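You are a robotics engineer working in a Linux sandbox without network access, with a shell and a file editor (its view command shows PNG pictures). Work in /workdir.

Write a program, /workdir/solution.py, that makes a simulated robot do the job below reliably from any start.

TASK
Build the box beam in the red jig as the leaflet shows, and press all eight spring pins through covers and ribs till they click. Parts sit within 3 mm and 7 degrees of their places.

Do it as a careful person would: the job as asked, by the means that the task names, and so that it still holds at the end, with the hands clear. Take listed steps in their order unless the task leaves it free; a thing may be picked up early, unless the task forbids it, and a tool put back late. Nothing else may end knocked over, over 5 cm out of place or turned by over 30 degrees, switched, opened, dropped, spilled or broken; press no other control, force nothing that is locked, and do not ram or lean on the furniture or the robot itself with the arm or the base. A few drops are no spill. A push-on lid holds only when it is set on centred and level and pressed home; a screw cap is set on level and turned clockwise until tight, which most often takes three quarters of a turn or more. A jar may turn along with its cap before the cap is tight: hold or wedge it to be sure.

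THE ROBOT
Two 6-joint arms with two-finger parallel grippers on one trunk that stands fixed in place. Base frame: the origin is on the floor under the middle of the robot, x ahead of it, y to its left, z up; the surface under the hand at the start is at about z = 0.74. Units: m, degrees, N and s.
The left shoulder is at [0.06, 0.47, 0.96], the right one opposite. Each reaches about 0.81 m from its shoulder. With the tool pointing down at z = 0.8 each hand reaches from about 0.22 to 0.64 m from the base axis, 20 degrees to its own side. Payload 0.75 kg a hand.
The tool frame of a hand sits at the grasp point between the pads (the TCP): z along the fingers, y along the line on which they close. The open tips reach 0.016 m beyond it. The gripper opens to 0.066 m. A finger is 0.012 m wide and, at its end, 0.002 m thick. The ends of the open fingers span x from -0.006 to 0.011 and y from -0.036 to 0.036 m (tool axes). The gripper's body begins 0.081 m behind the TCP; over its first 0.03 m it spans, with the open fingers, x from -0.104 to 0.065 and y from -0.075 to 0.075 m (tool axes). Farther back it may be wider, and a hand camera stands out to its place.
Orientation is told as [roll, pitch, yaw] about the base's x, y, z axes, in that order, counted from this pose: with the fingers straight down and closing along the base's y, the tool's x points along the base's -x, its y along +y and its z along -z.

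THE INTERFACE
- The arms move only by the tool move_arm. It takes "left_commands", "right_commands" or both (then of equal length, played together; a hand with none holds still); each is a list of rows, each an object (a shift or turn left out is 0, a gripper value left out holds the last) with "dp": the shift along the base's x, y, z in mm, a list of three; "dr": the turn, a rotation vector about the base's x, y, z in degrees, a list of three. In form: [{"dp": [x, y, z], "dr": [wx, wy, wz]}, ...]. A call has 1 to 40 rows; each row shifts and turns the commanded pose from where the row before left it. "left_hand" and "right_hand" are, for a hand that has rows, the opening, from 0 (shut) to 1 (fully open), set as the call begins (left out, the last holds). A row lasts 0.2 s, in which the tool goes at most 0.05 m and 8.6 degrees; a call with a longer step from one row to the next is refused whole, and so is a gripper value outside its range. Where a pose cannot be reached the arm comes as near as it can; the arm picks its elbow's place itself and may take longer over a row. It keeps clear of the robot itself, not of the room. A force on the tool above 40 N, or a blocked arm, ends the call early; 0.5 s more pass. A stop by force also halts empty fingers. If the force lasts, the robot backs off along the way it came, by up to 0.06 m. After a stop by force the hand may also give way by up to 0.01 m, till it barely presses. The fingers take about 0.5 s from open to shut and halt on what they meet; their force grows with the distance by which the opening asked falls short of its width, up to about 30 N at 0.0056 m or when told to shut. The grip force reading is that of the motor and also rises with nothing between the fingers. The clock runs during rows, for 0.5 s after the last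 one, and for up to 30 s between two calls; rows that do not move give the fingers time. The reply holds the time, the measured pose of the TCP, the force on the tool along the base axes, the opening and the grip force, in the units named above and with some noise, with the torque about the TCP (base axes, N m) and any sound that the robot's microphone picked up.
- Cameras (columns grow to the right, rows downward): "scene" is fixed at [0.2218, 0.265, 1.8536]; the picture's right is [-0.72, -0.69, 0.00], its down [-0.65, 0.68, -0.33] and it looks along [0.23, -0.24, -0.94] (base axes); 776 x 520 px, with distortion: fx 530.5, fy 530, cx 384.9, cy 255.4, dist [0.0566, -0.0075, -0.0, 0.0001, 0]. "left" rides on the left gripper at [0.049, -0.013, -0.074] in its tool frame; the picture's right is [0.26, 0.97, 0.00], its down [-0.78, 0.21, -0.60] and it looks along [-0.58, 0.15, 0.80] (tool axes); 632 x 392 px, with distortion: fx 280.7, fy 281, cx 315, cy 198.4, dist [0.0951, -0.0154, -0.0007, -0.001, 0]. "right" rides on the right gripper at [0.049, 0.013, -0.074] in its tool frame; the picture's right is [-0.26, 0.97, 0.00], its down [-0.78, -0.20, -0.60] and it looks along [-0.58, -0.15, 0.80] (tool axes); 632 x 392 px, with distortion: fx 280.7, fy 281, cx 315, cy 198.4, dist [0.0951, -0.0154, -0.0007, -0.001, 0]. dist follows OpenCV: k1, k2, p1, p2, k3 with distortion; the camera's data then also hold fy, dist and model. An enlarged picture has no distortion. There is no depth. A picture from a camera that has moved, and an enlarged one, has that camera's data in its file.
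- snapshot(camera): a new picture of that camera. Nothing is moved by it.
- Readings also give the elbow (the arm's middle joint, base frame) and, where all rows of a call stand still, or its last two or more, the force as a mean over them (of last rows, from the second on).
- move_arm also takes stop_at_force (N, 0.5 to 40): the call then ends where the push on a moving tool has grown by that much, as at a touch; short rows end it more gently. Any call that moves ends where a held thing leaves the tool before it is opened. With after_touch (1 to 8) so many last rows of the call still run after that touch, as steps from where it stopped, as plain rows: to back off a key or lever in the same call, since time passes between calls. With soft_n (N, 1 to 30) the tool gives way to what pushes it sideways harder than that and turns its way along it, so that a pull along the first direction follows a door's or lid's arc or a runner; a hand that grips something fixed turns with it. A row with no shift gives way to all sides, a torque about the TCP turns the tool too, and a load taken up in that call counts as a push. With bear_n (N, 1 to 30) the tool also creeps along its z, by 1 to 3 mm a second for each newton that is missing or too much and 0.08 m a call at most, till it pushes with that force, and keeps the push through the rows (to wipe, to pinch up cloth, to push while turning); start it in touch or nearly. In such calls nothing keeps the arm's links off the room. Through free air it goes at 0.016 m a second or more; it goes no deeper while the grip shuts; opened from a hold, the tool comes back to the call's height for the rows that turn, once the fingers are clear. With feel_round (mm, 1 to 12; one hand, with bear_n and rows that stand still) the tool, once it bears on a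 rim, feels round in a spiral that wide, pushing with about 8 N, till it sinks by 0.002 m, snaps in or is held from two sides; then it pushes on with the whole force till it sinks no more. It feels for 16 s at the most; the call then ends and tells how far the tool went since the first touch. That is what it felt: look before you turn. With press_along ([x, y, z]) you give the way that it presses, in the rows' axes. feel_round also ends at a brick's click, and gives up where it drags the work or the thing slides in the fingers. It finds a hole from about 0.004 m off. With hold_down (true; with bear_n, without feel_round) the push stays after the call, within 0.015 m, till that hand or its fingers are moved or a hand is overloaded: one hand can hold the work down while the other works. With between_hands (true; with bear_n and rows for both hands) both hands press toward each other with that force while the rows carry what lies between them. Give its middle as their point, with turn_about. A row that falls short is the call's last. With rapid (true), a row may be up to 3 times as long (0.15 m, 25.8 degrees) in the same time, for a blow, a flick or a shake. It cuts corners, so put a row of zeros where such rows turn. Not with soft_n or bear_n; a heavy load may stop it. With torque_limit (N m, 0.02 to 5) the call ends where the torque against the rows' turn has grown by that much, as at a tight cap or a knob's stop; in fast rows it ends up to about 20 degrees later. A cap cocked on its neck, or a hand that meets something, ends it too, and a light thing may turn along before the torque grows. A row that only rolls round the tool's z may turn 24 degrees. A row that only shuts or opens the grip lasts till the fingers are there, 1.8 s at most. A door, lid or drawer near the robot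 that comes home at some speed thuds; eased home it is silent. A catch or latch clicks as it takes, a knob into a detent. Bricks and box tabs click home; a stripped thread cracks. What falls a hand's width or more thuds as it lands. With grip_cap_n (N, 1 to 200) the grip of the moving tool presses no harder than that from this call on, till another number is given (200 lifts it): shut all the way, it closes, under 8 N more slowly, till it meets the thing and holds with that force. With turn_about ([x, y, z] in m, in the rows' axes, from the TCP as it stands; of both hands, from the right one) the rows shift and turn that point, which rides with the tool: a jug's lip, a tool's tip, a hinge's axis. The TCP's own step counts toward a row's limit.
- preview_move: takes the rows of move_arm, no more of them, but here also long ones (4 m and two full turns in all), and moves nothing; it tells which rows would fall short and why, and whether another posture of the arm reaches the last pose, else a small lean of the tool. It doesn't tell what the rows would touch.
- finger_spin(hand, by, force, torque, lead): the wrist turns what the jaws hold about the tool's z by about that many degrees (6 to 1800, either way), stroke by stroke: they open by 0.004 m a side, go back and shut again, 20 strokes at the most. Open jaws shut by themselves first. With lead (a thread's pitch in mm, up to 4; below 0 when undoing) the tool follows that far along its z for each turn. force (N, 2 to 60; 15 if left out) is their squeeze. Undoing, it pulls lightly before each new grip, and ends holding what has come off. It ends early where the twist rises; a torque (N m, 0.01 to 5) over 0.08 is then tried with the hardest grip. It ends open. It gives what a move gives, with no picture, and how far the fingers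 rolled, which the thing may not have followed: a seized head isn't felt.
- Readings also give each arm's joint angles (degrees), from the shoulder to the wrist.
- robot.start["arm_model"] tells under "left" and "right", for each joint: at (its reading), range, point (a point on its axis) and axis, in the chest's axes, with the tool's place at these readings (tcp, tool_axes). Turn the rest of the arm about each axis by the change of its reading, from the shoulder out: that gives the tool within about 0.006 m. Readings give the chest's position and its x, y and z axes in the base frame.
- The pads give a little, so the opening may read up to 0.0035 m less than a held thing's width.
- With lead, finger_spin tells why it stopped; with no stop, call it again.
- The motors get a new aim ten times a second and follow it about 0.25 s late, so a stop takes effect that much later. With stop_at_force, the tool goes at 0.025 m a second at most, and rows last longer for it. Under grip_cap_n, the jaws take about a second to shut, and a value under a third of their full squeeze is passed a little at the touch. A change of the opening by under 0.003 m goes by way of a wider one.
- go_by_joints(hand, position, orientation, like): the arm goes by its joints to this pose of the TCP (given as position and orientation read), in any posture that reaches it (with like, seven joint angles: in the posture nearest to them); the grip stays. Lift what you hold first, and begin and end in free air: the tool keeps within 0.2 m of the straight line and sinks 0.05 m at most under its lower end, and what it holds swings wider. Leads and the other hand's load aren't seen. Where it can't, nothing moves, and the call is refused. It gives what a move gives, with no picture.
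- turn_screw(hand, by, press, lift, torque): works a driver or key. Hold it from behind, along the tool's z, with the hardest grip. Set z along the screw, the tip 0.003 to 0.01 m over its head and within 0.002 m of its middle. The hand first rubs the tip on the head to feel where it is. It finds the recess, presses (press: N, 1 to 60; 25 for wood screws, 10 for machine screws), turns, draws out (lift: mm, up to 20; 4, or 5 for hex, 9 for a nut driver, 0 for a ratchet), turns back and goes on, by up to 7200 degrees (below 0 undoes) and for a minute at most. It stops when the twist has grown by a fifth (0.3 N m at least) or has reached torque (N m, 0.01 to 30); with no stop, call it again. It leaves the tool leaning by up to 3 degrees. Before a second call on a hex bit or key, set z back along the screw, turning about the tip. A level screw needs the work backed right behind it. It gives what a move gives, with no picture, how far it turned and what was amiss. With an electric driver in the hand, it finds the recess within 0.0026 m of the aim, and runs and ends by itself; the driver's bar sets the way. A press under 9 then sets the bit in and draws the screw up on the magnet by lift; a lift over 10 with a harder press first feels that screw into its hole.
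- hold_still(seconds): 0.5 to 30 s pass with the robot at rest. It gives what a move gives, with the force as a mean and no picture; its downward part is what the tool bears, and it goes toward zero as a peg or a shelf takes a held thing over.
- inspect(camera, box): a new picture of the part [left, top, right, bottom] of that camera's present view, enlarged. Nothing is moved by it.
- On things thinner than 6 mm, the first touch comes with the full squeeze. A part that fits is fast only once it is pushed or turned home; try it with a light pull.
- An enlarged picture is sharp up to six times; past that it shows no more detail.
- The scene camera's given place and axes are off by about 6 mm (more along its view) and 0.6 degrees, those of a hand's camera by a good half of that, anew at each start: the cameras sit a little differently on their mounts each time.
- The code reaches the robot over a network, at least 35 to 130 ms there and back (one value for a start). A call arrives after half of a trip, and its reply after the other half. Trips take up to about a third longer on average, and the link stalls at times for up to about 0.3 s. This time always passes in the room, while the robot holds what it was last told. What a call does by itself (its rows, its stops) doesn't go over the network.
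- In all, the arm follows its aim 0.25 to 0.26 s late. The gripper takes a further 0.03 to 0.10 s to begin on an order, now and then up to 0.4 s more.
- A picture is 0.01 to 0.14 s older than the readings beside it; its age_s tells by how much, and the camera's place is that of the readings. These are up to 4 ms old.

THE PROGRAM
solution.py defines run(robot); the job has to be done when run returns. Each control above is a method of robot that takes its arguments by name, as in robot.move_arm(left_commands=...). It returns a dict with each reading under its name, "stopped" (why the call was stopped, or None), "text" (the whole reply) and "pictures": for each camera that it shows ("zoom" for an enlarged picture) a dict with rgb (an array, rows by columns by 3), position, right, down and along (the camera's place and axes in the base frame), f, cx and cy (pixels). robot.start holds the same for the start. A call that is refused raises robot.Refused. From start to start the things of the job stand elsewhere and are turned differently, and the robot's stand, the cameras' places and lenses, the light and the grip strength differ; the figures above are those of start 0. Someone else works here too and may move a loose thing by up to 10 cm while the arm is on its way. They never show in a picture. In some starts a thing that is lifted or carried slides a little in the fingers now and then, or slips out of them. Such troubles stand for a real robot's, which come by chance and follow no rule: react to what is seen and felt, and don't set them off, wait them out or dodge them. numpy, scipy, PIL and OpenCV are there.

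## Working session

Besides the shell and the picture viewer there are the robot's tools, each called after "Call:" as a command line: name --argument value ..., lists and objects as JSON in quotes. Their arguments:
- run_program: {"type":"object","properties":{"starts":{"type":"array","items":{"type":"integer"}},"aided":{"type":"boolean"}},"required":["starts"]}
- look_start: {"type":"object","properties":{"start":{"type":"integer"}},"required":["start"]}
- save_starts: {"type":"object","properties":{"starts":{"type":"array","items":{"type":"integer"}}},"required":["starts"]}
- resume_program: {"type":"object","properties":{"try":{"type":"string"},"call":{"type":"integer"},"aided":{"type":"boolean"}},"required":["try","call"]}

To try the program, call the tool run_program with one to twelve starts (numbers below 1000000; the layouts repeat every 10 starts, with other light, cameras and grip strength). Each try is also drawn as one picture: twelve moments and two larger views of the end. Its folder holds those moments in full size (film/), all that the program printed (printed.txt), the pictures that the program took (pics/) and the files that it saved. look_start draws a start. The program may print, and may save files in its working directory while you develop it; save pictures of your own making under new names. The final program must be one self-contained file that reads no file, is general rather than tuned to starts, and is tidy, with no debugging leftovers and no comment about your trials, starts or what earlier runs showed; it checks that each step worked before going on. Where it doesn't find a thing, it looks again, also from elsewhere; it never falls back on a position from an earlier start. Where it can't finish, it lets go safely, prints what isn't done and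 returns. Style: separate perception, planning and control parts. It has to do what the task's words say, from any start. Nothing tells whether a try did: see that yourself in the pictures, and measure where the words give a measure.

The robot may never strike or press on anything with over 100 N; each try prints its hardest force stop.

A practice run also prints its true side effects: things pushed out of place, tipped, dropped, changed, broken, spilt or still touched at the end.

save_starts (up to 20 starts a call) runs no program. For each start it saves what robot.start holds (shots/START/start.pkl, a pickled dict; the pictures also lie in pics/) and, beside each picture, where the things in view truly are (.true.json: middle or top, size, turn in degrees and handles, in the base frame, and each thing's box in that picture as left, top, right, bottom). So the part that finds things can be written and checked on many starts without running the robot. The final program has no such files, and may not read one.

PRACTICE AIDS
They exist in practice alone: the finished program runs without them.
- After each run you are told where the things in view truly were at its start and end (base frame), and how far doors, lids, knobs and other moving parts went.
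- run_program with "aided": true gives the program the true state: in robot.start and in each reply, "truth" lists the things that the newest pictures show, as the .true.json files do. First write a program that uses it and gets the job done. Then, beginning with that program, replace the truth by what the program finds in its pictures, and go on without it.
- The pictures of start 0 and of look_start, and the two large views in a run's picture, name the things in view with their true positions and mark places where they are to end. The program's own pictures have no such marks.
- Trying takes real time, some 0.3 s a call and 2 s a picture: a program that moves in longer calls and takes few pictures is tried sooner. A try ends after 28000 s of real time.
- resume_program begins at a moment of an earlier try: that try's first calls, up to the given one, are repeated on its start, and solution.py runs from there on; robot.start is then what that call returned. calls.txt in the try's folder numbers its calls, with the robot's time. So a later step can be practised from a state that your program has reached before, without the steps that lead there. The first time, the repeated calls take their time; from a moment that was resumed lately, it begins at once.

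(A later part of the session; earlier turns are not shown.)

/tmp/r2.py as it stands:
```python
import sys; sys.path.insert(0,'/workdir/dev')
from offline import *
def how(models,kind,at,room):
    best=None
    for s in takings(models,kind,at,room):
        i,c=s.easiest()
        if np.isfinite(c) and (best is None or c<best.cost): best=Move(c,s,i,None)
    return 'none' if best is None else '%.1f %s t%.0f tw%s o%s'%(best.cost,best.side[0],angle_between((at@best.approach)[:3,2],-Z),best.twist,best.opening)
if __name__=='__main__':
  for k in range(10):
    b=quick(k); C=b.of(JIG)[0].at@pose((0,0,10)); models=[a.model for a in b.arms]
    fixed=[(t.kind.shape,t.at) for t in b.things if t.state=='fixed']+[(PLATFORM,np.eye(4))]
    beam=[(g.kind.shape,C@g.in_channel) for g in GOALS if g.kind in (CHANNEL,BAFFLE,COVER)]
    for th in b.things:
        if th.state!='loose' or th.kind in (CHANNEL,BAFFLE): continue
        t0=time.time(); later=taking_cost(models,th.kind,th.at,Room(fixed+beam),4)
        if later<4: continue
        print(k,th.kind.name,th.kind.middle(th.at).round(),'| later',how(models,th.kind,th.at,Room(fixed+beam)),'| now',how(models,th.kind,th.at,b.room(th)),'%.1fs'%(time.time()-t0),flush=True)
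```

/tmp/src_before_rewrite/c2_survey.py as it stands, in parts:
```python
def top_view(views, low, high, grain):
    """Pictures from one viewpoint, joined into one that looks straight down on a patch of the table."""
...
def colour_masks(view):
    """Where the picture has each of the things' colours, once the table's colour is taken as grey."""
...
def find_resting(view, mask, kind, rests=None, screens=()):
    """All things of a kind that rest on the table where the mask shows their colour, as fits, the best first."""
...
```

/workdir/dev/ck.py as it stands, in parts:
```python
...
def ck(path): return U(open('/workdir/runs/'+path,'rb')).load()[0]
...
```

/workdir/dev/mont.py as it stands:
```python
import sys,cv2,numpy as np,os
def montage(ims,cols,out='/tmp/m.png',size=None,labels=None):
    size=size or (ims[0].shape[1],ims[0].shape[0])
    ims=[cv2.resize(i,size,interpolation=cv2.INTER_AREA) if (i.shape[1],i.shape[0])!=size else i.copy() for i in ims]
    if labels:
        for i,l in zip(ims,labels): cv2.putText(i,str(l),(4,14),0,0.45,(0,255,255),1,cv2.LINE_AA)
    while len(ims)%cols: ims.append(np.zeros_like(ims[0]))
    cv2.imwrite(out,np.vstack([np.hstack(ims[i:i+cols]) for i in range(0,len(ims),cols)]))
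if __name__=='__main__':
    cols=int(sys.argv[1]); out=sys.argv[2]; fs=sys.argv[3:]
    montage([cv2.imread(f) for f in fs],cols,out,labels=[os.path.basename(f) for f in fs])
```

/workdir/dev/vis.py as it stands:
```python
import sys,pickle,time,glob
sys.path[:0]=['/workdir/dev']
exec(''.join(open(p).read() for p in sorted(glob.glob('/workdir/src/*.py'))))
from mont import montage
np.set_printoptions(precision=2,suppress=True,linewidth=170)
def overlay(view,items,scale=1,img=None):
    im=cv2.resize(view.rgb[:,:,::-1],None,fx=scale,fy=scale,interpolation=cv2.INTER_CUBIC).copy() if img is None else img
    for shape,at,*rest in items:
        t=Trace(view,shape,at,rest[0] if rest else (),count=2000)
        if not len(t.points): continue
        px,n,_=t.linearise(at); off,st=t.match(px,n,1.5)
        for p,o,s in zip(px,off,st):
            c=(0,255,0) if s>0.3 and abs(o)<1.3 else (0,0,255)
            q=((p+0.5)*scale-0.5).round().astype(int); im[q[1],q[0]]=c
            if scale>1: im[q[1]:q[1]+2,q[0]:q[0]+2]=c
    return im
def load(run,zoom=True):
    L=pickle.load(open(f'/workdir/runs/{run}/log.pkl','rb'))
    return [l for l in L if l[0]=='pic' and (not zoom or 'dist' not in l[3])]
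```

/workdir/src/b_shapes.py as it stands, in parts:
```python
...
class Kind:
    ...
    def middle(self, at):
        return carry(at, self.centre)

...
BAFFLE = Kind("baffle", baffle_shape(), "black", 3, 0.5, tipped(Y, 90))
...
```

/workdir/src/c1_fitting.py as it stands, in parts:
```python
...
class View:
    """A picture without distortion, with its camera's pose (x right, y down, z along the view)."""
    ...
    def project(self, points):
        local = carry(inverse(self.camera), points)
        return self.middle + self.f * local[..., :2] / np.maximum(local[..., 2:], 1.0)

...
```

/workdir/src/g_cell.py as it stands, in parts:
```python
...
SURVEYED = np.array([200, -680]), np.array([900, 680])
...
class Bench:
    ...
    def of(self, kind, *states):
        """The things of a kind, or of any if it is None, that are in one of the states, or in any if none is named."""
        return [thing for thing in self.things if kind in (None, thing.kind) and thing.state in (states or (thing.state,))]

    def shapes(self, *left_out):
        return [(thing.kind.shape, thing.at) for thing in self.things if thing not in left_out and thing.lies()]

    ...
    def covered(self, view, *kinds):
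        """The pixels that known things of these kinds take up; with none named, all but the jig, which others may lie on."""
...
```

```bash
cd /workdir; ls runs/037_start12/ | head -30; ls runs/037_start12/pics | sed -n '1,200p' | tr '\n' ' '; cat dev/ck.py dev/offline.py; cat src/c1_fitting.py | sed -n 1,290p
```

```text
calls.txt
ck_134.pkl
ck_160.pkl
ck_242.pkl
ck_58.pkl
film
film.png
fits.pkl
moves.pkl
pics
printed.txt
solution.py
v060.jpg
v062.jpg
v083.jpg
v085.jpg
v106.jpg
v112.jpg
v114.jpg
v121.jpg
v127.jpg
v129.jpg
v138.jpg
v144.jpg
v162.jpg
v183.jpg
v189.jpg
v192.jpg
v199.jpg
v205.jpg
000_left.json 000_left.png 000_right.json 000_right.png 000_scene.json 000_scene.png 008_zoom.json 008_zoom.png 009_zoom.json 009_zoom.png 010_zoom.json 010_zoom.png 011_zoom.json 011_zoom.png 012_zoom.json 012_zoom.png 013_zoom.json 013_zoom.png 014_zoom.json 014_zoom.png 015_zoom.json 015_zoom.png 016_zoom.json 016_zoom.png 017_zoom.json 017_zoom.png 018_zoom.json 018_zoom.png 019_zoom.json 019_zoom.png 023_left.json 023_left.png 026_left.json 026_left.png 029_left.json 029_left.png 033_left.json 033_left.png 036_left.json 036_left.png 039_left.json 039_left.png 046_right.json 046_right.png 048_right.json 048_right.png 052_right.json 052_right.png 056_right.json 056_right.png 059_right.json 059_right.png 062_right.json 062_right.png 069_right.json 069_right.png 073_right.json 073_right.png 077_right.json 077_right.png 080_right.json 080_right.png 083_right.json 083_right.png 092_zoom.json 092_zoom.png 093_zoom.json 093_zoom.png 094_zoom.json 094_zoom.png 095_zoom.json 095_zoom.png 096_zoom.json 096_zoom.png 097_zoom.json 097_zoom.png 098_zoom.json 098_zoom.png 099_zoom.json 099_zoom.png 100_zoom.json 100_zoom.png 101_zoom.json 101_zoom.png 102_zoom.json 102_zoom.png 106_right.json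 106_right.png 109_right.json 109_right.png 118_zoom.json 118_zoom.png 119_zoom.json 119_zoom.png 120_zoom.json 120_zoom.png 121_zoom.json 121_zoom.png 122_zoom.json 122_zoom.png 123_zoom.json 123_zoom.png 124_zoom.json 124_zoom.png 125_zoom.json 125_zoom.png 126_zoom.json 126_zoom.png 127_zoom.json 127_zoom.png 128_zoom.json 128_zoom.png 132_right.json 132_right.png 138_right.json 138_right.png 140_right.json 140_right.png 148_right.json 148_right.png 154_right.json 154_right.png 157_right.json 157_right.png 167_left.json 167_left.png 173_left.json 173_left.png 180_zoom.json 180_zoom.png 181_zoom.json 181_zoom.png 182_zoom.json 182_zoom.png 183_zoom.json 183_zoom.png 184_zoom.json 184_zoom.png 185_zoom.json 185_zoom.png 186_zoom.json 186_zoom.png 187_zoom.json 187_zoom.png 188_zoom.json 188_zoom.png 189_zoom.json 189_zoom.png 190_zoom.json 190_zoom.png 193_left.json 193_left.png 201_zoom.json 201_zoom.png 202_zoom.json 202_zoom.png 203_zoom.json 203_zoom.png 204_zoom.json 204_zoom.png 205_zoom.json 205_zoom.png 206_zoom.json 206_zoom.png 207_zoom.json 207_zoom.png 208_zoom.json 208_zoom.png 209_zoom.json 209_zoom.png 210_zoom.json 210_zoom.png 211_zoom.json 211_zoom.png 215_left.json 215_left.png 221_left.json 221_left.png 224_left.json 224_left.png 232_left.json 232_left.png 238_left.json 238_left.png 244_zoom.json 244_zoom.png 245_zoom.json 245_zoom.png 246_zoom.json 246_zoom.png 247_zoom.json 247_zoom.png 248_zoom.json 248_zoom.png 249_zoom.json 249_zoom.png 250_zoom.json 250_zoom.png 251_zoom.json 251_zoom.png from vis import *
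exec(open('/workdir/dev/tail.py').read())
SPY[0]=object()
def ck(path): return U(open('/workdir/runs/'+path,'rb')).load()[0]
def fits(run):
    f=open('/workdir/runs/%s/fits.pkl'%run,'rb'); out=[]
    while True:
        try: n,who,name,png,fo,mid,cam,scr,shape,guess,spread,screens,at=U(f).load()
        except EOFError: return out
        v=View(dict(f=fo,cx=mid[0],cy=mid[1],rgb=cv2.imdecode(png,1)),cam); v.screens=scr
        out.append(dict(n=n,who=who,name=name,view=v,shape=shape,guess=guess,spread=spread,screens=screens,at=at))
from vis import *
def bench(k,run='016'):
    o=pickle.load(open(f'/workdir/runs/{run}_start{k}/log.pkl','rb'))
    class R: start=o['start']
    b=Bench(R)
    for a,e,f in zip(b.arms,o['errors'],o['fingers']): a.model.errors=e; a.model.fingers=f
    rgb,f,m,cam,seen=o['top']; top=View(dict(rgb=rgb,f=f,cx=m[0],cy=m[1]),cam); top.seen=seen
    b.first_survey(top,o['jig'])
    return b,top,o
KINDS={k.name:k for k in (JIG,LEAFLET,RACK,PIN_STAND,CHANNEL,RIB,BAFFLE,COVER,PIN)}
def quick(k,run='016'):
    o=pickle.load(open(f'/workdir/runs/{run}_start{k}/log.pkl','rb'))
    class R: start=o['start']
    b=Bench(R)
    for a,e,f in zip(b.arms,o['errors'],o['fingers']): a.model.errors=e; a.model.fingers=f
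    T,b.table_edge=pickle.load(open(f'/workdir/dev/things{k}.pkl','rb'))
    b.things=[Thing(KINDS[n],at,s) for n,at,s in T]
    return b

# ======================================================================================
# PERCEPTION: pictures, and shapes fitted to their edges
# ======================================================================================


class View:
    """A picture without distortion, with its camera's pose (x right, y down, z along the view)."""

    DIRECTIONS = 8

    def __init__(self, picture, camera=None):
        self.f, self.middle = picture["f"], np.array([picture["cx"], picture["cy"]])
        self.rgb = picture["rgb"]
        if "dist" in picture:
            lens = np.array([[self.f, 0, picture["cx"]], [0, picture["fy"], picture["cy"]], [0, 0, 1]])
            plain = np.array([[self.f, 0, picture["cx"]], [0, self.f, picture["cy"]], [0, 0, 1]])
            maps = cv2.initUndistortRectifyMap(lens, np.array(picture["dist"]), None, plain,
                                               self.rgb.shape[1::-1], cv2.CV_32FC1)
            self.rgb = cv2.remap(self.rgb, *maps, cv2.INTER_LINEAR, borderMode=cv2.BORDER_REPLICATE)
        self.size = np.array(self.rgb.shape[1::-1])
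        self.camera = told_camera(picture) if camera is None else camera
        self.screens, self.seen = [], np.ones(self.size[::-1], bool)
        self._slopes, self._maps = None, {}

    def lens(self):
        return np.array([[self.f, 0, self.middle[0]], [0, self.f, self.middle[1]], [0, 0, 1]])

    def round_about(self, shape, at, margin):
        """The part of the picture that shows a shape, with a margin in pixels."""
        pixels = self.project(carry(at, shape.corners()))
        low = np.clip(pixels.min(0) - margin, 0, self.size - 32).astype(int)
        high = np.clip(pixels.max(0) + margin, low + 32, self.size).astype(int)
        part = View({"f": self.f, "cx": self.middle[0] - low[0], "cy": self.middle[1] - low[1],
                     "rgb": self.rgb[low[1]:high[1], low[0]:high[0]]}, self.camera)
        part.screens = self.screens
        return part

    def box_round(self, shape, at, zoom):
        """The box of an enlarged picture that has a shape in its middle."""
        pixels = self.project(carry(at, shape.corners())).clip(0, self.size)
        size = self.size * np.clip(((np.ptp(pixels, axis=0) + 30) / self.size).max(), 1 / zoom, 1)
        corner = np.clip((pixels.min(0) + pixels.max(0) - size) / 2, 0, self.size - size)
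        return np.r_[corner, corner + size].astype(int).tolist()

    def project(self, points):
        local = carry(inverse(self.camera), points)
        return self.middle + self.f * local[..., :2] / np.maximum(local[..., 2:], 1.0)

    def shows(self, pixels, border=3):
        return ((pixels > border) & (pixels < self.size - 1 - border)).all(-1)

    def on_level(self, pixels, height):
        """Where the rays of these pixels meet a level plane."""
        flat = (np.asarray(pixels, float) - self.middle) / self.f
        rays = np.concatenate([flat, np.ones_like(flat[..., :1])], -1) @ self.camera[:3, :3].T
        return self.camera[:3, 3] + rays * (height - self.camera[2, 3]) / np.minimum(rays[..., 2:], -1e-3)

    def hidden(self, points, screens, margin):
        """Which points lie behind one of the screens, each a (shape, pose)."""
        out = np.zeros(len(points), bool)
        for shape, at in screens:
            back = inverse(at)
            rest = np.flatnonzero(~out)
            out[rest] = shape.hides(carry(back, points[rest]), carry(back, self.camera[:3, 3]), margin)
        return out

    def slopes(self):
        """Slopes of the colours' logarithms along columns and rows, in units of the picture's grain."""
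        if self._slopes is None:
            level = cv2.GaussianBlur(np.log(self.rgb.astype(np.float32) + 30), (0, 0), 0.8)
            pair = [cv2.Sobel(level, -1, 1, 0) / 8, cv2.Sobel(level, -1, 0, 1) / 8]
            grain = np.median(np.sqrt((pair[0][::3, ::3] ** 2 + pair[1][::3, ::3] ** 2).sum(-1)))
            self._slopes = [s / max(4 * float(grain), 0.02) for s in pair]
        return self._slopes

    def edge_maps(self, shrink):
        """For each direction, how much of an edge lies near each cell of shrink x shrink pixels."""
        if shrink not in self._maps:
            gx, gy = self.slopes()
            xx, xy, yy = (cv2.transform(a, np.ones((1, 3), np.float32)) for a in (gx * gx, gx * gy, gy * gy))
            strength = np.sqrt(xx + yy)
            strength = np.maximum(strength - 0.3, 0) / (strength + 1)
            bins = np.rint(np.arctan2(2 * xy, xx - yy) / (2 * np.pi) * self.DIRECTIONS).astype(int) % self.DIRECTIONS
            cell = np.ones((shrink, shrink), np.uint8)
            maps = [cv2.dilate(strength * (bins == k), cell)[shrink // 2::shrink, shrink // 2::shrink]
                    for k in range(self.DIRECTIONS)]
            maps = [np.maximum(maps[k], 0.6 * np.maximum(maps[k - 1], maps[(k + 1) % self.DIRECTIONS]))
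                    for k in range(self.DIRECTIONS)]
            self._maps[shrink] = np.array([cv2.GaussianBlur(np.pad(m, 1), (0, 0), 0.7) for m in maps])
        return self._maps[shrink]


def told_camera(picture):
    axes = np.column_stack([picture["right"], picture["down"], picture["along"]])
    return pose(1000 * np.asarray(picture["position"]), Rotation.from_matrix(axes).as_matrix())


class Trace:
    """Points on those edges of a shape that one view sees when the shape has about the given pose."""

    def __init__(self, view, shape, at, screens=(), count=350):
        self.view = view
        edges = shape.edges_from(carry(inverse(at), view.camera[:3, 3]))
        ends = carry(at, edges)
        depth = np.maximum(((ends - view.camera[:3, 3]) @ view.camera[:3, 2]).mean(1), 30)
        pixels = view.project(ends)
        length = np.minimum(np.linalg.norm(pixels[:, 1] - pixels[:, 0], axis=1),
                            np.linalg.norm(edges[:, 1] - edges[:, 0], axis=1) * view.f / depth * 1.5)
        spacing = np.clip(length.sum() / (4 * count), 3.0, 9.0)
        many = np.where(length > 0.8, np.ceil(length / spacing), 0).astype(int)
        edge = np.repeat(np.arange(len(edges)), many)
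        part = (np.arange(len(edge)) - np.repeat(np.cumsum(many) - many, many) + 0.5) / many[edge]
        along = edges[edge, 1] - edges[edge, 0]
        points = edges[edge, 0] + part[:, None] * along
        world = carry(at, points)
        keep = np.flatnonzero(view.shows(view.project(world)) & ((world - view.camera[:3, 3]) @ view.camera[:3, 2] > 20))
        keep = keep[~view.hidden(world[keep], view.screens, 1.0)]
        keep = keep[~view.hidden(world[keep], [(shape, at)], -0.12)]
        keep = keep[~view.hidden(world[keep], screens, -0.12)]
        self.points, self.along = points[keep], along[keep] / np.linalg.norm(along[keep], axis=1, keepdims=True)
        self.weight = (length / np.maximum(many, 1) / spacing)[edge[keep]]
        self.weight /= np.maximum(self._overlaps(at, spacing) @ self.weight, 1)

    def _overlaps(self, at, spacing):
        """How far each two points stand for the same piece of line in the picture."""
        pixels, normal = (a.astype(np.float32) for a in self.linearise(at)[:2])
        across, along = (np.abs(way @ pixels.T - (way * pixels).sum(1)[:, None]) for way in (normal, normal[:, ::-1] * [1, -1]))
        return np.maximum(1 - along / spacing, 0) * (across < 1.5) * (np.abs(normal @ normal.T) > 0.9)

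    def linearise(self, at):
        """Pixels, edge normals, and the pixels' change with a nudge of the pose."""
        camera = self.view.camera
        arm = self.points @ at[:3, :3].T
        local = (arm + at[:3, 3] - camera[:3, 3]) @ camera[:3, :3]
        flat = local[:, :2] / local[:, 2:]
        by_shift = (camera[:3, :2].T[None] - flat[:, :, None] * camera[:3, 2]) * (self.view.f / local[:, 2, None, None])
        by_turn = np.cross(arm[:, None], by_shift) * (np.pi / 180)
        tangent = np.einsum("nij,nj->ni", by_shift, self.along @ at[:3, :3].T)
        normal = tangent[:, ::-1] * [1, -1] / np.maximum(np.linalg.norm(tangent, axis=1, keepdims=True), 1e-9)
        return self.view.middle + self.view.f * flat, normal, np.concatenate([by_shift, by_turn], 2)

    def match(self, pixels, normal, reach):
        """For each point the offset along its normal to the likeliest edge within reach, and its strength."""
        half = int(np.ceil(2 * reach)) + 1
        offsets = np.arange(-half, half + 1, dtype=np.float32)
        probes = (pixels[:, None] + offsets[:, None] * normal[:, None]).astype(np.float32)
        gx, gy = (cv2.remap(s, probes, None, cv2.INTER_LINEAR) for s in self.view.slopes())
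        nx, ny = (normal[:, k, None, None].astype(np.float32) for k in (0, 1))
        across = np.sqrt(((gx * nx + gy * ny) ** 2).sum(-1))
        clean = np.maximum(across - 1.5 * np.sqrt(((gy * nx - gx * ny) ** 2).sum(-1)), 0)[:, 1:-1]
        before, here, after = across[:, :-2], across[:, 1:-1], across[:, 2:]
        strength = np.where((here >= before) & (here > after), clean / (clean + 1), 0)
        best = (strength * np.exp(-0.5 * (offsets[1:-1] / reach) ** 2)).argmax(1)
        pick = (np.arange(len(best)), best)
        bend = np.minimum(before[pick] - 2 * here[pick] + after[pick], -1e-6)
        return offsets[1:-1][best] + np.clip(0.5 * (before[pick] - after[pick]) / bend, -0.5, 0.5), strength[pick]


class Fit:
    """A fitted pose, its covariance, and the share of its edges (0 to 1) that the pictures bear out.

    Its firmness is that share for the direction of shift that is borne out least.
    """

    def __init__(self, at, spread, support=0.0, firmness=0.0, points=0):
        self.at, self.spread, self.support, self.firmness, self.points = at, spread, support, firmness, points
        self.merit = (2 * support + firmness) / 3

    def shows(self, kind):
        return self.support > kind.clarity and self.firmness > 0.72 * kind.clarity

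    def differs_from(self, other):
        away = gap(other.at, self.at)
        return away @ np.linalg.solve(self.spread + other.spread, away) > 9


def doubt(shift, turns, axes=None, lever=(0, 0, 0)):
    """Covariance of a nudge from standard deviations along and about some axes. The lever leads from pivot to origin."""
    both = np.kron(np.eye(2), np.eye(3) if axes is None else axes[:3, :3])
    both[:3, 3:] = np.cross(both[3:, 3:].T, lever).T * (np.pi / 180)
    return both @ np.diag(np.r_[np.broadcast_to(shift, 3), np.broadcast_to(turns, 3)] ** 2.0) @ both.T


def refine(traces, at, guess, spread, reaches):
    """Pulls the traced edges onto the pictures' edges, within ever smaller reaches (pixels)."""
    prior = np.linalg.inv(spread)
    for reach in reaches:
        normal_matrix, pull = prior.copy(), prior @ gap(at, guess)
        found, total = np.zeros((3, 3)), 0.5 * np.eye(3)
        for trace in traces:
            pixels, normal, change = trace.linearise(at)
            offset, strength = trace.match(pixels, normal, reach)
            rows = np.einsum("ni,nij->nj", normal, change)
            weight = trace.weight * strength / (1 + (offset / (0.7 * reach)) ** 2) * (0.25 / max(1.0, reach / 1.5))
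            normal_matrix += (rows.T * weight) @ rows
            pull += rows.T @ (weight * offset)
            shifts = rows[:, :3] / np.maximum(np.linalg.norm(rows[:, :3], axis=1, keepdims=True), 1e-9)
            found += (shifts.T * trace.weight * strength * np.exp(-0.5 * (offset / 1.2) ** 2)) @ shifts
            total += (shifts.T * trace.weight) @ shifts
        at = nudged(at, np.linalg.solve(normal_matrix, pull))
    support, spare = np.trace(found) / np.trace(total), 0.01 * np.trace(total) * np.eye(3)
    firmness = np.linalg.eigvals(np.linalg.solve(total + spare, found + support * (spare + 0.5 * np.eye(3)))).real.min()
    return Fit(at, np.linalg.inv(normal_matrix), support, firmness, np.trace(total))


def likely_nudges(traces, at, spread, many):
    """Searches the doubt round a pose from coarse to fine; gives the best distinct nudges."""
    random = np.random.default_rng(1)
    root = np.linalg.cholesky(spread)
    probes = []
    for trace in traces:
        pixels, normal, change = trace.linearise(at)
        some = random.permutation(len(pixels))[:220]
        bins = np.rint(np.arctan2(normal[some, 1], normal[some, 0]) / np.pi * View.DIRECTIONS).astype(int)
        probes.append((trace.view, pixels[some].astype(np.float32), bins % View.DIRECTIONS,
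                       (change[some] @ root).astype(np.float32), trace.weight[some] * len(pixels) / len(some)))
    moves = np.concatenate([p[3].reshape(-1, 6) for p in probes])
    gains, modes = np.linalg.eigh(2 * moves.T.astype(float) @ moves / len(moves))
    gains = np.sqrt(np.maximum(gains, 1e-9))

    def scores(draws, shrink):
        total = np.zeros(len(draws))
        for view, pixels, bins, change, weight in probes:
            maps = view.edge_maps(shrink)
            cells = (pixels[:, :, None] + change @ draws.T.astype(np.float32)) / shrink + 1
            column = np.clip(cells[:, 0], 0, maps.shape[2] - 1).astype(np.int32)
            row = np.clip(cells[:, 1], 0, maps.shape[1] - 1).astype(np.int32)
            total += weight @ maps.ravel()[(bins[:, None] * maps.shape[1] + row) * maps.shape[2] + column]
        return total / sum(p[4].sum() for p in probes) * (1 - 0.006 * (draws ** 2).sum(1))

    def distinct(draws, score, apart, most):
        places, chosen = draws @ modes * gains, []
        score = score.copy()
        while len(chosen) < most and score.max() > -1e8:
            chosen.append(score.argmax())
            score[np.linalg.norm(places - places[chosen[-1]], axis=1) < apart] = -1e9
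        return draws[chosen]

    shrink = next((s for s in (2, 4, 8) if np.prod(np.maximum(3 * gains / s, 1)) < 12000), 16)
    draws = np.vstack([np.zeros(6), 1.2 * random.standard_normal((4000, 6))])
    for _ in range(2):
        best = distinct(draws, scores(draws, shrink), 1.5 * shrink, 24)
        jitter = random.standard_normal((len(best), 50, 6)) * np.minimum(0.6 * shrink / gains, 0.6)
        draws = np.vstack([best, (best[:, None] + jitter @ modes.T).reshape(-1, 6)])
    while shrink > 2:
        shrink //= 2
        best = distinct(draws, scores(draws, shrink), 2.0 * shrink, 16)
        jitter = random.standard_normal((len(best), 70, 6)) * np.minimum(0.7 * shrink / gains, 0.5)
        draws = np.vstack([best, (best[:, None] + jitter @ modes.T).reshape(-1, 6)])
    return distinct(draws, scores(draws, shrink), 3.0, many) @ root.T


def fit_shape(views, shape, guess, spread, screens=(), tries=6):
    """The pose near the guess in which the shape's edges agree best with the views."""

    def traces_at(at):
        return [t for t in (Trace(view, shape, at, screens) for view in views) if len(t.points) >= 12]

    def merit(fit):
        away = gap(guess, fit.at)
        return fit.merit * (1 - 0.004 * away @ np.linalg.solve(spread, away))

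    traces = traces_at(guess)
    if not traces:
        return Fit(guess, spread)
    fits = [refine(traces, nudged(guess, step), guess, spread, (3, 2, 1.5, 1.2))
            for step in likely_nudges(traces, guess, spread, tries)]
    finals = []
    for fit in sorted(fits, key=merit, reverse=True)[:2]:
        traces = traces_at(fit.at)
        if traces:
            finals.append(refine(traces, fit.at, guess, spread, (2.5, 2, 1.5, 1.2, 1.0)))
    return max(finals, key=merit) if finals else Fit(guess, spread)


def likeliest_fit(views, kind, guess, spreads, screens=()):
    """Fits with ever wider doubts. A wider fit counts only if the views bear it out clearly better."""
    fits = []
    for spread in spreads:
        fits.append(fit_shape(views, kind.shape, guess, spread, screens))
        top = max(fits, key=lambda fit: fit.merit)
        if len(fits) > 1 and top.merit > 0.5:
            break
    return next(fit for fit in fits if fit.merit > top.merit - (0.09 if fit.shows(kind) and not fit.differs_from(top) else 0.04))
```

```bash
cd /workdir; cat dev/vis.py | head -40; sed -n 1,400p runs/037_start12/printed.txt | grep -n -A25 '### baffle' | cut -c1-220; cat runs/037_start12/pics/201_zoom.json; ls runs/037_start12/*.pkl
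```

```text
import sys,pickle,time,glob
sys.path[:0]=['/workdir/dev']
exec(''.join(open(p).read() for p in sorted(glob.glob('/workdir/src/*.py'))))
from mont import montage
np.set_printoptions(precision=2,suppress=True,linewidth=170)
def overlay(view,items,scale=1,img=None):
    im=cv2.resize(view.rgb[:,:,::-1],None,fx=scale,fy=scale,interpolation=cv2.INTER_CUBIC).copy() if img is None else img
    for shape,at,*rest in items:
        t=Trace(view,shape,at,rest[0] if rest else (),count=2000)
        if not len(t.points): continue
        px,n,_=t.linearise(at); off,st=t.match(px,n,1.5)
        for p,o,s in zip(px,off,st):
            c=(0,255,0) if s>0.3 and abs(o)<1.3 else (0,0,255)
            q=((p+0.5)*scale-0.5).round().astype(int); im[q[1],q[0]]=c
            if scale>1: im[q[1]:q[1]+2,q[0]:q[0]+2]=c
    return im
def load(run,zoom=True):
    L=pickle.load(open(f'/workdir/runs/{run}/log.pkl','rb'))
    return [l for l in L if l[0]=='pic' and (not zoom or 'dist' not in l[3])]
115:### baffle
116-PICK baffle [544. 205. 779.] by left t15L o22 w2 sk[0 0] cost 0.0 final False
117-   [199] recognise 0.72/0.43 n122 d [0.6 0.8 -0.2 0.2 0.0 -0.3] TRUE[-0.7 5.5 -0.1]
118-   [200] glide [0.0 0.2 0.6 -0.4 -0.2 0.1]
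119-   [201] step h4 [0.7 0.4 3.5] rot 0.4
120-   [202] step h0 [-0.1 1.3 -0.3] rot 0.4
121-   [203] grip 0 -> 0.9 force 32.8
122-   [204] glide [-0.8 -0.4 -1.4 0.2 -0.1 -0.2]
123-   [205] hold #0 0.64/0.53 0.66/0.55 d [0.2 -0.3 -0.1 -0.3 -0.1 0.1] TRUE[-0.9 6.2 -1.0]
124-   [207] grip 50 -> 49.7 force 0.0
125-DROPPED baffle [464.33 220.   840.  ]
126-SEARCH ['baffle']
127-   [223] look_at [468. 208. 740.] from [  2. -59. 187.]
128-   [227] look_at [ 400. -110.  740.] from [ -6.  59. 201.]
129-   [229] look_at [ 650. -110.  740.] from [-106.  133.  261.]
130-   [234] look_at [ 720. -350.  740.] from [-36. -49. 202.]
131-   [236] look_at [ 560. -520.  740.] from [ -0. -58. 187.]
132-   [239] look_at [ 400. -350.  740.] from [ 48.  32. 188.]
133-   [242] look_at [400. 110. 740.] from [ -9. -58. 202.]
134-SURVEY baf[429 204 741] baf[543 245 779] baf[543 285 779] cha[361  60 763] rib[281 244 759] rib[351 351 759] rib[407 287 759] rib[459 393 759] cov[ 333 -389  749] cov[ 444 -348  749] pin[604 -71 746] pin[ 381 -154  7
135-   now loose [-1. -0.  0.]
136-=== checkpoint call 242 (goal 0) t=631 cpu=104
137-PICK baffle [429. 204. 741.] by left t25H o66.0 w49 sk[0 0] cost 9.3 final False
138-   [247] recognise 0.49/0.42 n184 d [2.2 2.9 0.4 0.1 -0.0 -0.2] TRUE[-0.0 3.9 0.5]
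139-   [248] glide [-2.7 2.0 -1.9 0.5 0.3 0.0]
140-   [249] step h4 [-0.3 0.2 4.5] rot 0.5
{"position": [0.1177, 0.0305, 1.8029], "right": [-0.4913, -0.871, 0.0], "down": [-0.8372, 0.4722, -0.2761], "along": [0.2405, -0.1356, -0.9611], "f": 1435.9, "cx": 1075.2, "cy": 506.2, "age_s": 0.03}runs/037_start12/ck_134.pkl
runs/037_start12/ck_160.pkl
runs/037_start12/ck_242.pkl
runs/037_start12/ck_58.pkl
runs/037_start12/fits.pkl
runs/037_start12/moves.pkl
```

```bash
cd /workdir; cat > /tmp/fb.py <<'E'
import sys; sys.path[:0]=['/workdir/dev']
from ck import *
import json
job=ck('037_start12/ck_242.pkl'); b=job.bench
views=[]
for n in range(201,212):
    j=json.load(open(f'runs/037_start12/pics/{n}_zoom.json')); j['rgb']=cv2.imread(f'runs/037_start12/pics/{n}_zoom.png')[:,:,::-1].copy()
    views.append(View(j,b.scene.camera))
top=top_view(views,*SURVEYED,0.8); m=colour_masks(top)
baf=[t for t in b.of(BAFFLE) if t.at[2,3]<750 and abs(t.at[2,2])<0.5][0]
px=top.project(BAFFLE.middle(baf.at)).astype(int); sl=np.s_[px[1]-150:px[1]+150,px[0]-150:px[0]+150]
baf.state='lost'
mask=m['black']&~b.covered(top)
cv2.imwrite('/tmp/a.png',cv2.resize(np.hstack([top.rgb[sl][:,:,::-1],np.repeat((m['black'][sl]*255).astype(np.uint8)[...,None],3,2),np.repeat((m['plain'][sl]*255).astype(np.uint8)[...,None],3,2)]),None,fx=1.5,fy=1.5))
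print(top.rgb[px[1],px[0]], top.rgb[px[1]+60,px[0]-60])
for f in find_resting(top,mask,BAFFLE,BAFFLE.rests,b.shapes()): print(BAFFLE.middle(f.at),f.support,f.firmness,f.merit)
E
python3 /tmp/fb.py
```

```text
[125 126 135] [205 199 203]
```

View /tmp/a.png

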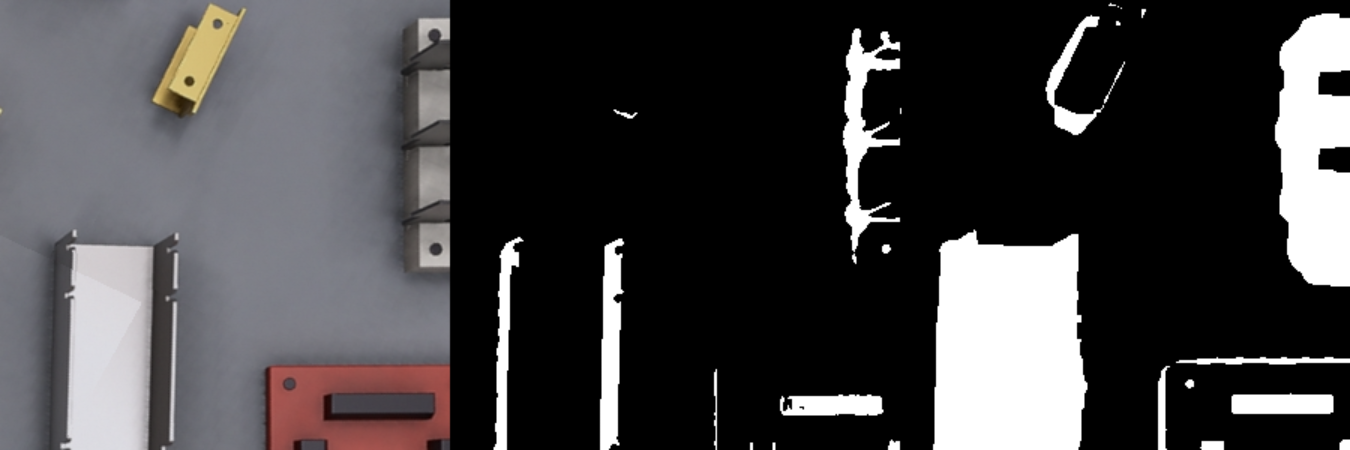

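```bash
cd /workdir; ls runs/037_start12/pics/*.png | sed 's/.*\///' | tail -32 | tr '\n' ' '; sed -i 's/range(201,212)/range(244,255)/' /tmp/fb.py; python3 /tmp/fb.py
```

```text
208_zoom.png 209_zoom.png 210_zoom.png 211_zoom.png 215_left.png 221_left.png 224_left.png 232_left.png 238_left.png 244_zoom.png 245_zoom.png 246_zoom.png 247_zoom.png 248_zoom.png 249_zoom.png 250_zoom.png 251_zoom.png 252_zoom.png 253_zoom.png 254_zoom.png 257_left.png 262_left.png 264_left.png 270_right.png 272_right.png 275_right.png 278_right.png 284_left.png 290_left.png 295_left.png 298_right.png 306_right.png [84 83 87] [204 201 203]
```

View /tmp/a.png

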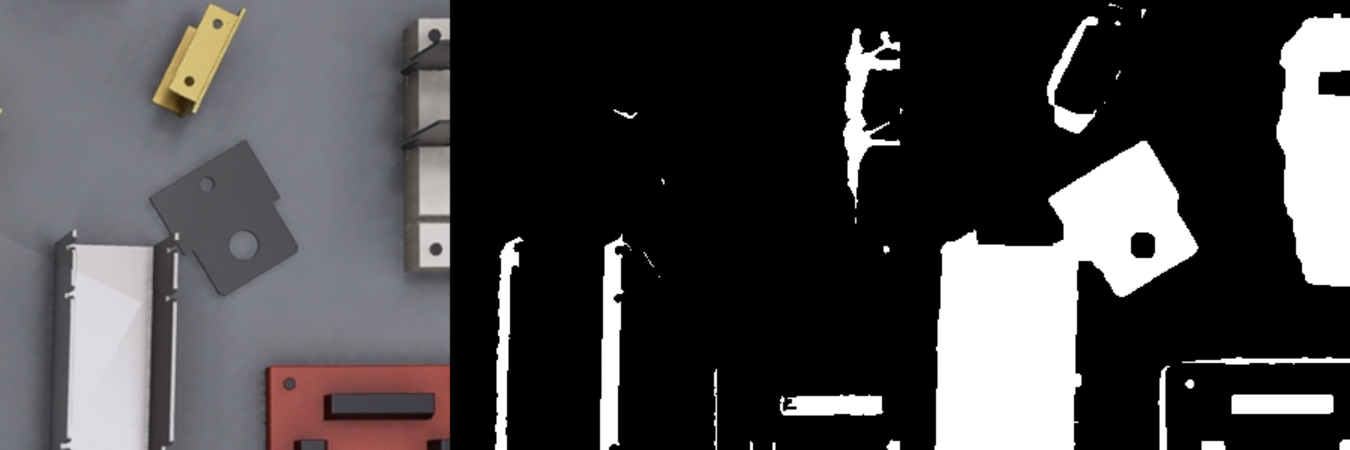

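```bash
cd /workdir; grep -n '"black"\|"table"' src/*.py; python3 dev/mont.py 5 /tmp/m.png $(for k in 0 1 2 3 4 5 6 7 8 9; do echo runs/016_start$k/pics/000_scene.png; done); cat dev/ed.py; cat /tmp/r3.py
```

```text
src/b_shapes.py:166:BAFFLE = Kind("baffle", baffle_shape(), "black", 3, 0.5, tipped(Y, 90))
src/c2_survey.py:36:        "black": (saturation < 0.4) & (value < 0.6),
src/c2_survey.py:42:    masks["table"] = (np.abs(value - ground) < 0.2) & (np.abs(value - 1) < 0.4) & (saturation < 0.25)
def sub(path, old, new, count=1):
    path='/workdir/'+path if not path.startswith('/') else path
    s=open(path).read(); assert s.count(old)==count or (count==0 and old in s),(path,old,s.count(old)); open(path,'w').write(s.replace(old,new))
import sys; sys.path.insert(0,'/workdir/dev'); sys.path.insert(0,'/tmp')
from r2 import *
for k in map(int,sys.argv[1:]):
    b=quick(k); C=b.of(JIG)[0].at@pose((0,0,10)); models=[a.model for a in b.arms]
    fixed=[(t.kind.shape,t.at) for t in b.things if t.state=='fixed']+[(PLATFORM,np.eye(4))]
    for th in b.things:
        if th.state!='loose' or th.kind is not PIN: continue
        room=Room(fixed)
        if taking_cost(models,th.kind,th.at,room,6)<6: continue
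        at=th.at; s='%d %s %s'%(k,th.kind.middle(at).round(),how(models,PIN,at,room))
        for _ in range(3):
            t0=time.time(); p=freeing_push(models,th.kind,at,room,b.table_edge)
            if p is None: s+=' | push None %.1fs'%(time.time()-t0); break
            s+=' | push %s t%.0f h%.0f way %s move %s turn %.0f %.1fs -> %s'%(p.side,angle_between((at@p.approach)[:3,2],-Z),carry(at@p.approach,hand_shape(0,'left').corners())[:,2].min()-740,p.way[:2].round(),(th.kind.middle(p.outcome)-th.kind.middle(at))[:2].round(),gap(at,p.outcome)[5],time.time()-t0,how(models,PIN,p.outcome,room))
            at=p.outcome
            if taking_cost(models,PIN,at,room,6)<6: break
        print(s,flush=True)[ WARN:0@0.010] global loadsave.cpp:275 findDecoder imread_('runs/016_start0/pics/000_scene.png'): can't open/read file: check file path/integrity
[ WARN:0@0.010] global loadsave.cpp:275 findDecoder imread_('runs/016_start1/pics/000_scene.png'): can't open/read file: check file path/integrity
[ WARN:0@0.010] global loadsave.cpp:275 findDecoder imread_('runs/016_start2/pics/000_scene.png'): can't open/read file: check file path/integrity
[ WARN:0@0.010] global loadsave.cpp:275 findDecoder imread_('runs/016_start3/pics/000_scene.png'): can't open/read file: check file path/integrity
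[ WARN:0@0.010] global loadsave.cpp:275 findDecoder imread_('runs/016_start4/pics/000_scene.png'): can't open/read file: check file path/integrity
[ WARN:0@0.010] global loadsave.cpp:275 findDecoder imread_('runs/016_start5/pics/000_scene.png'): can't open/read file: check file path/integrity
[ WARN:0@0.011] global loadsave.cpp:275 findDecoder imread_('runs/016_start6/pics/000_scene.png'): can't open/read file: check file path/integrity
[ WARN:0@0.011] global loadsave.cpp:275 findDecoder imread_('runs/016_start7/pics/000_scene.png'): can't open/read file: check file path/integrity
[ WARN:0@0.011] global loadsave.cpp:275 findDecoder imread_('runs/016_start8/pics/000_scene.png'): can't open/read file: check file path/integrity
[ WARN:0@0.011] global loadsave.cpp:275 findDecoder imread_('runs/016_start9/pics/000_scene.png'): can't open/read file: check file path/integrity
Traceback (most recent call last):
  File "/workdir/dev/mont.py", line 11, in <module>
    montage([cv2.imread(f) for f in fs],cols,out,labels=[os.path.basename(f) for f in fs])
    ~~~~~~~^^^^^^^^^^^^^^^^^^^^^^^^^^^^^^^^^^^^^^^^^^^^^^^^^^^^^^^^^^^^^^^^^^^^^^^^^^^^^^^
  File "/workdir/dev/mont.py", line 3, in montage
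    size=size or (ims[0].shape[1],ims[0].shape[0])
                  ^^^^^^^^^^^^
AttributeError: 'NoneType' object has no attribute 'shape'
```

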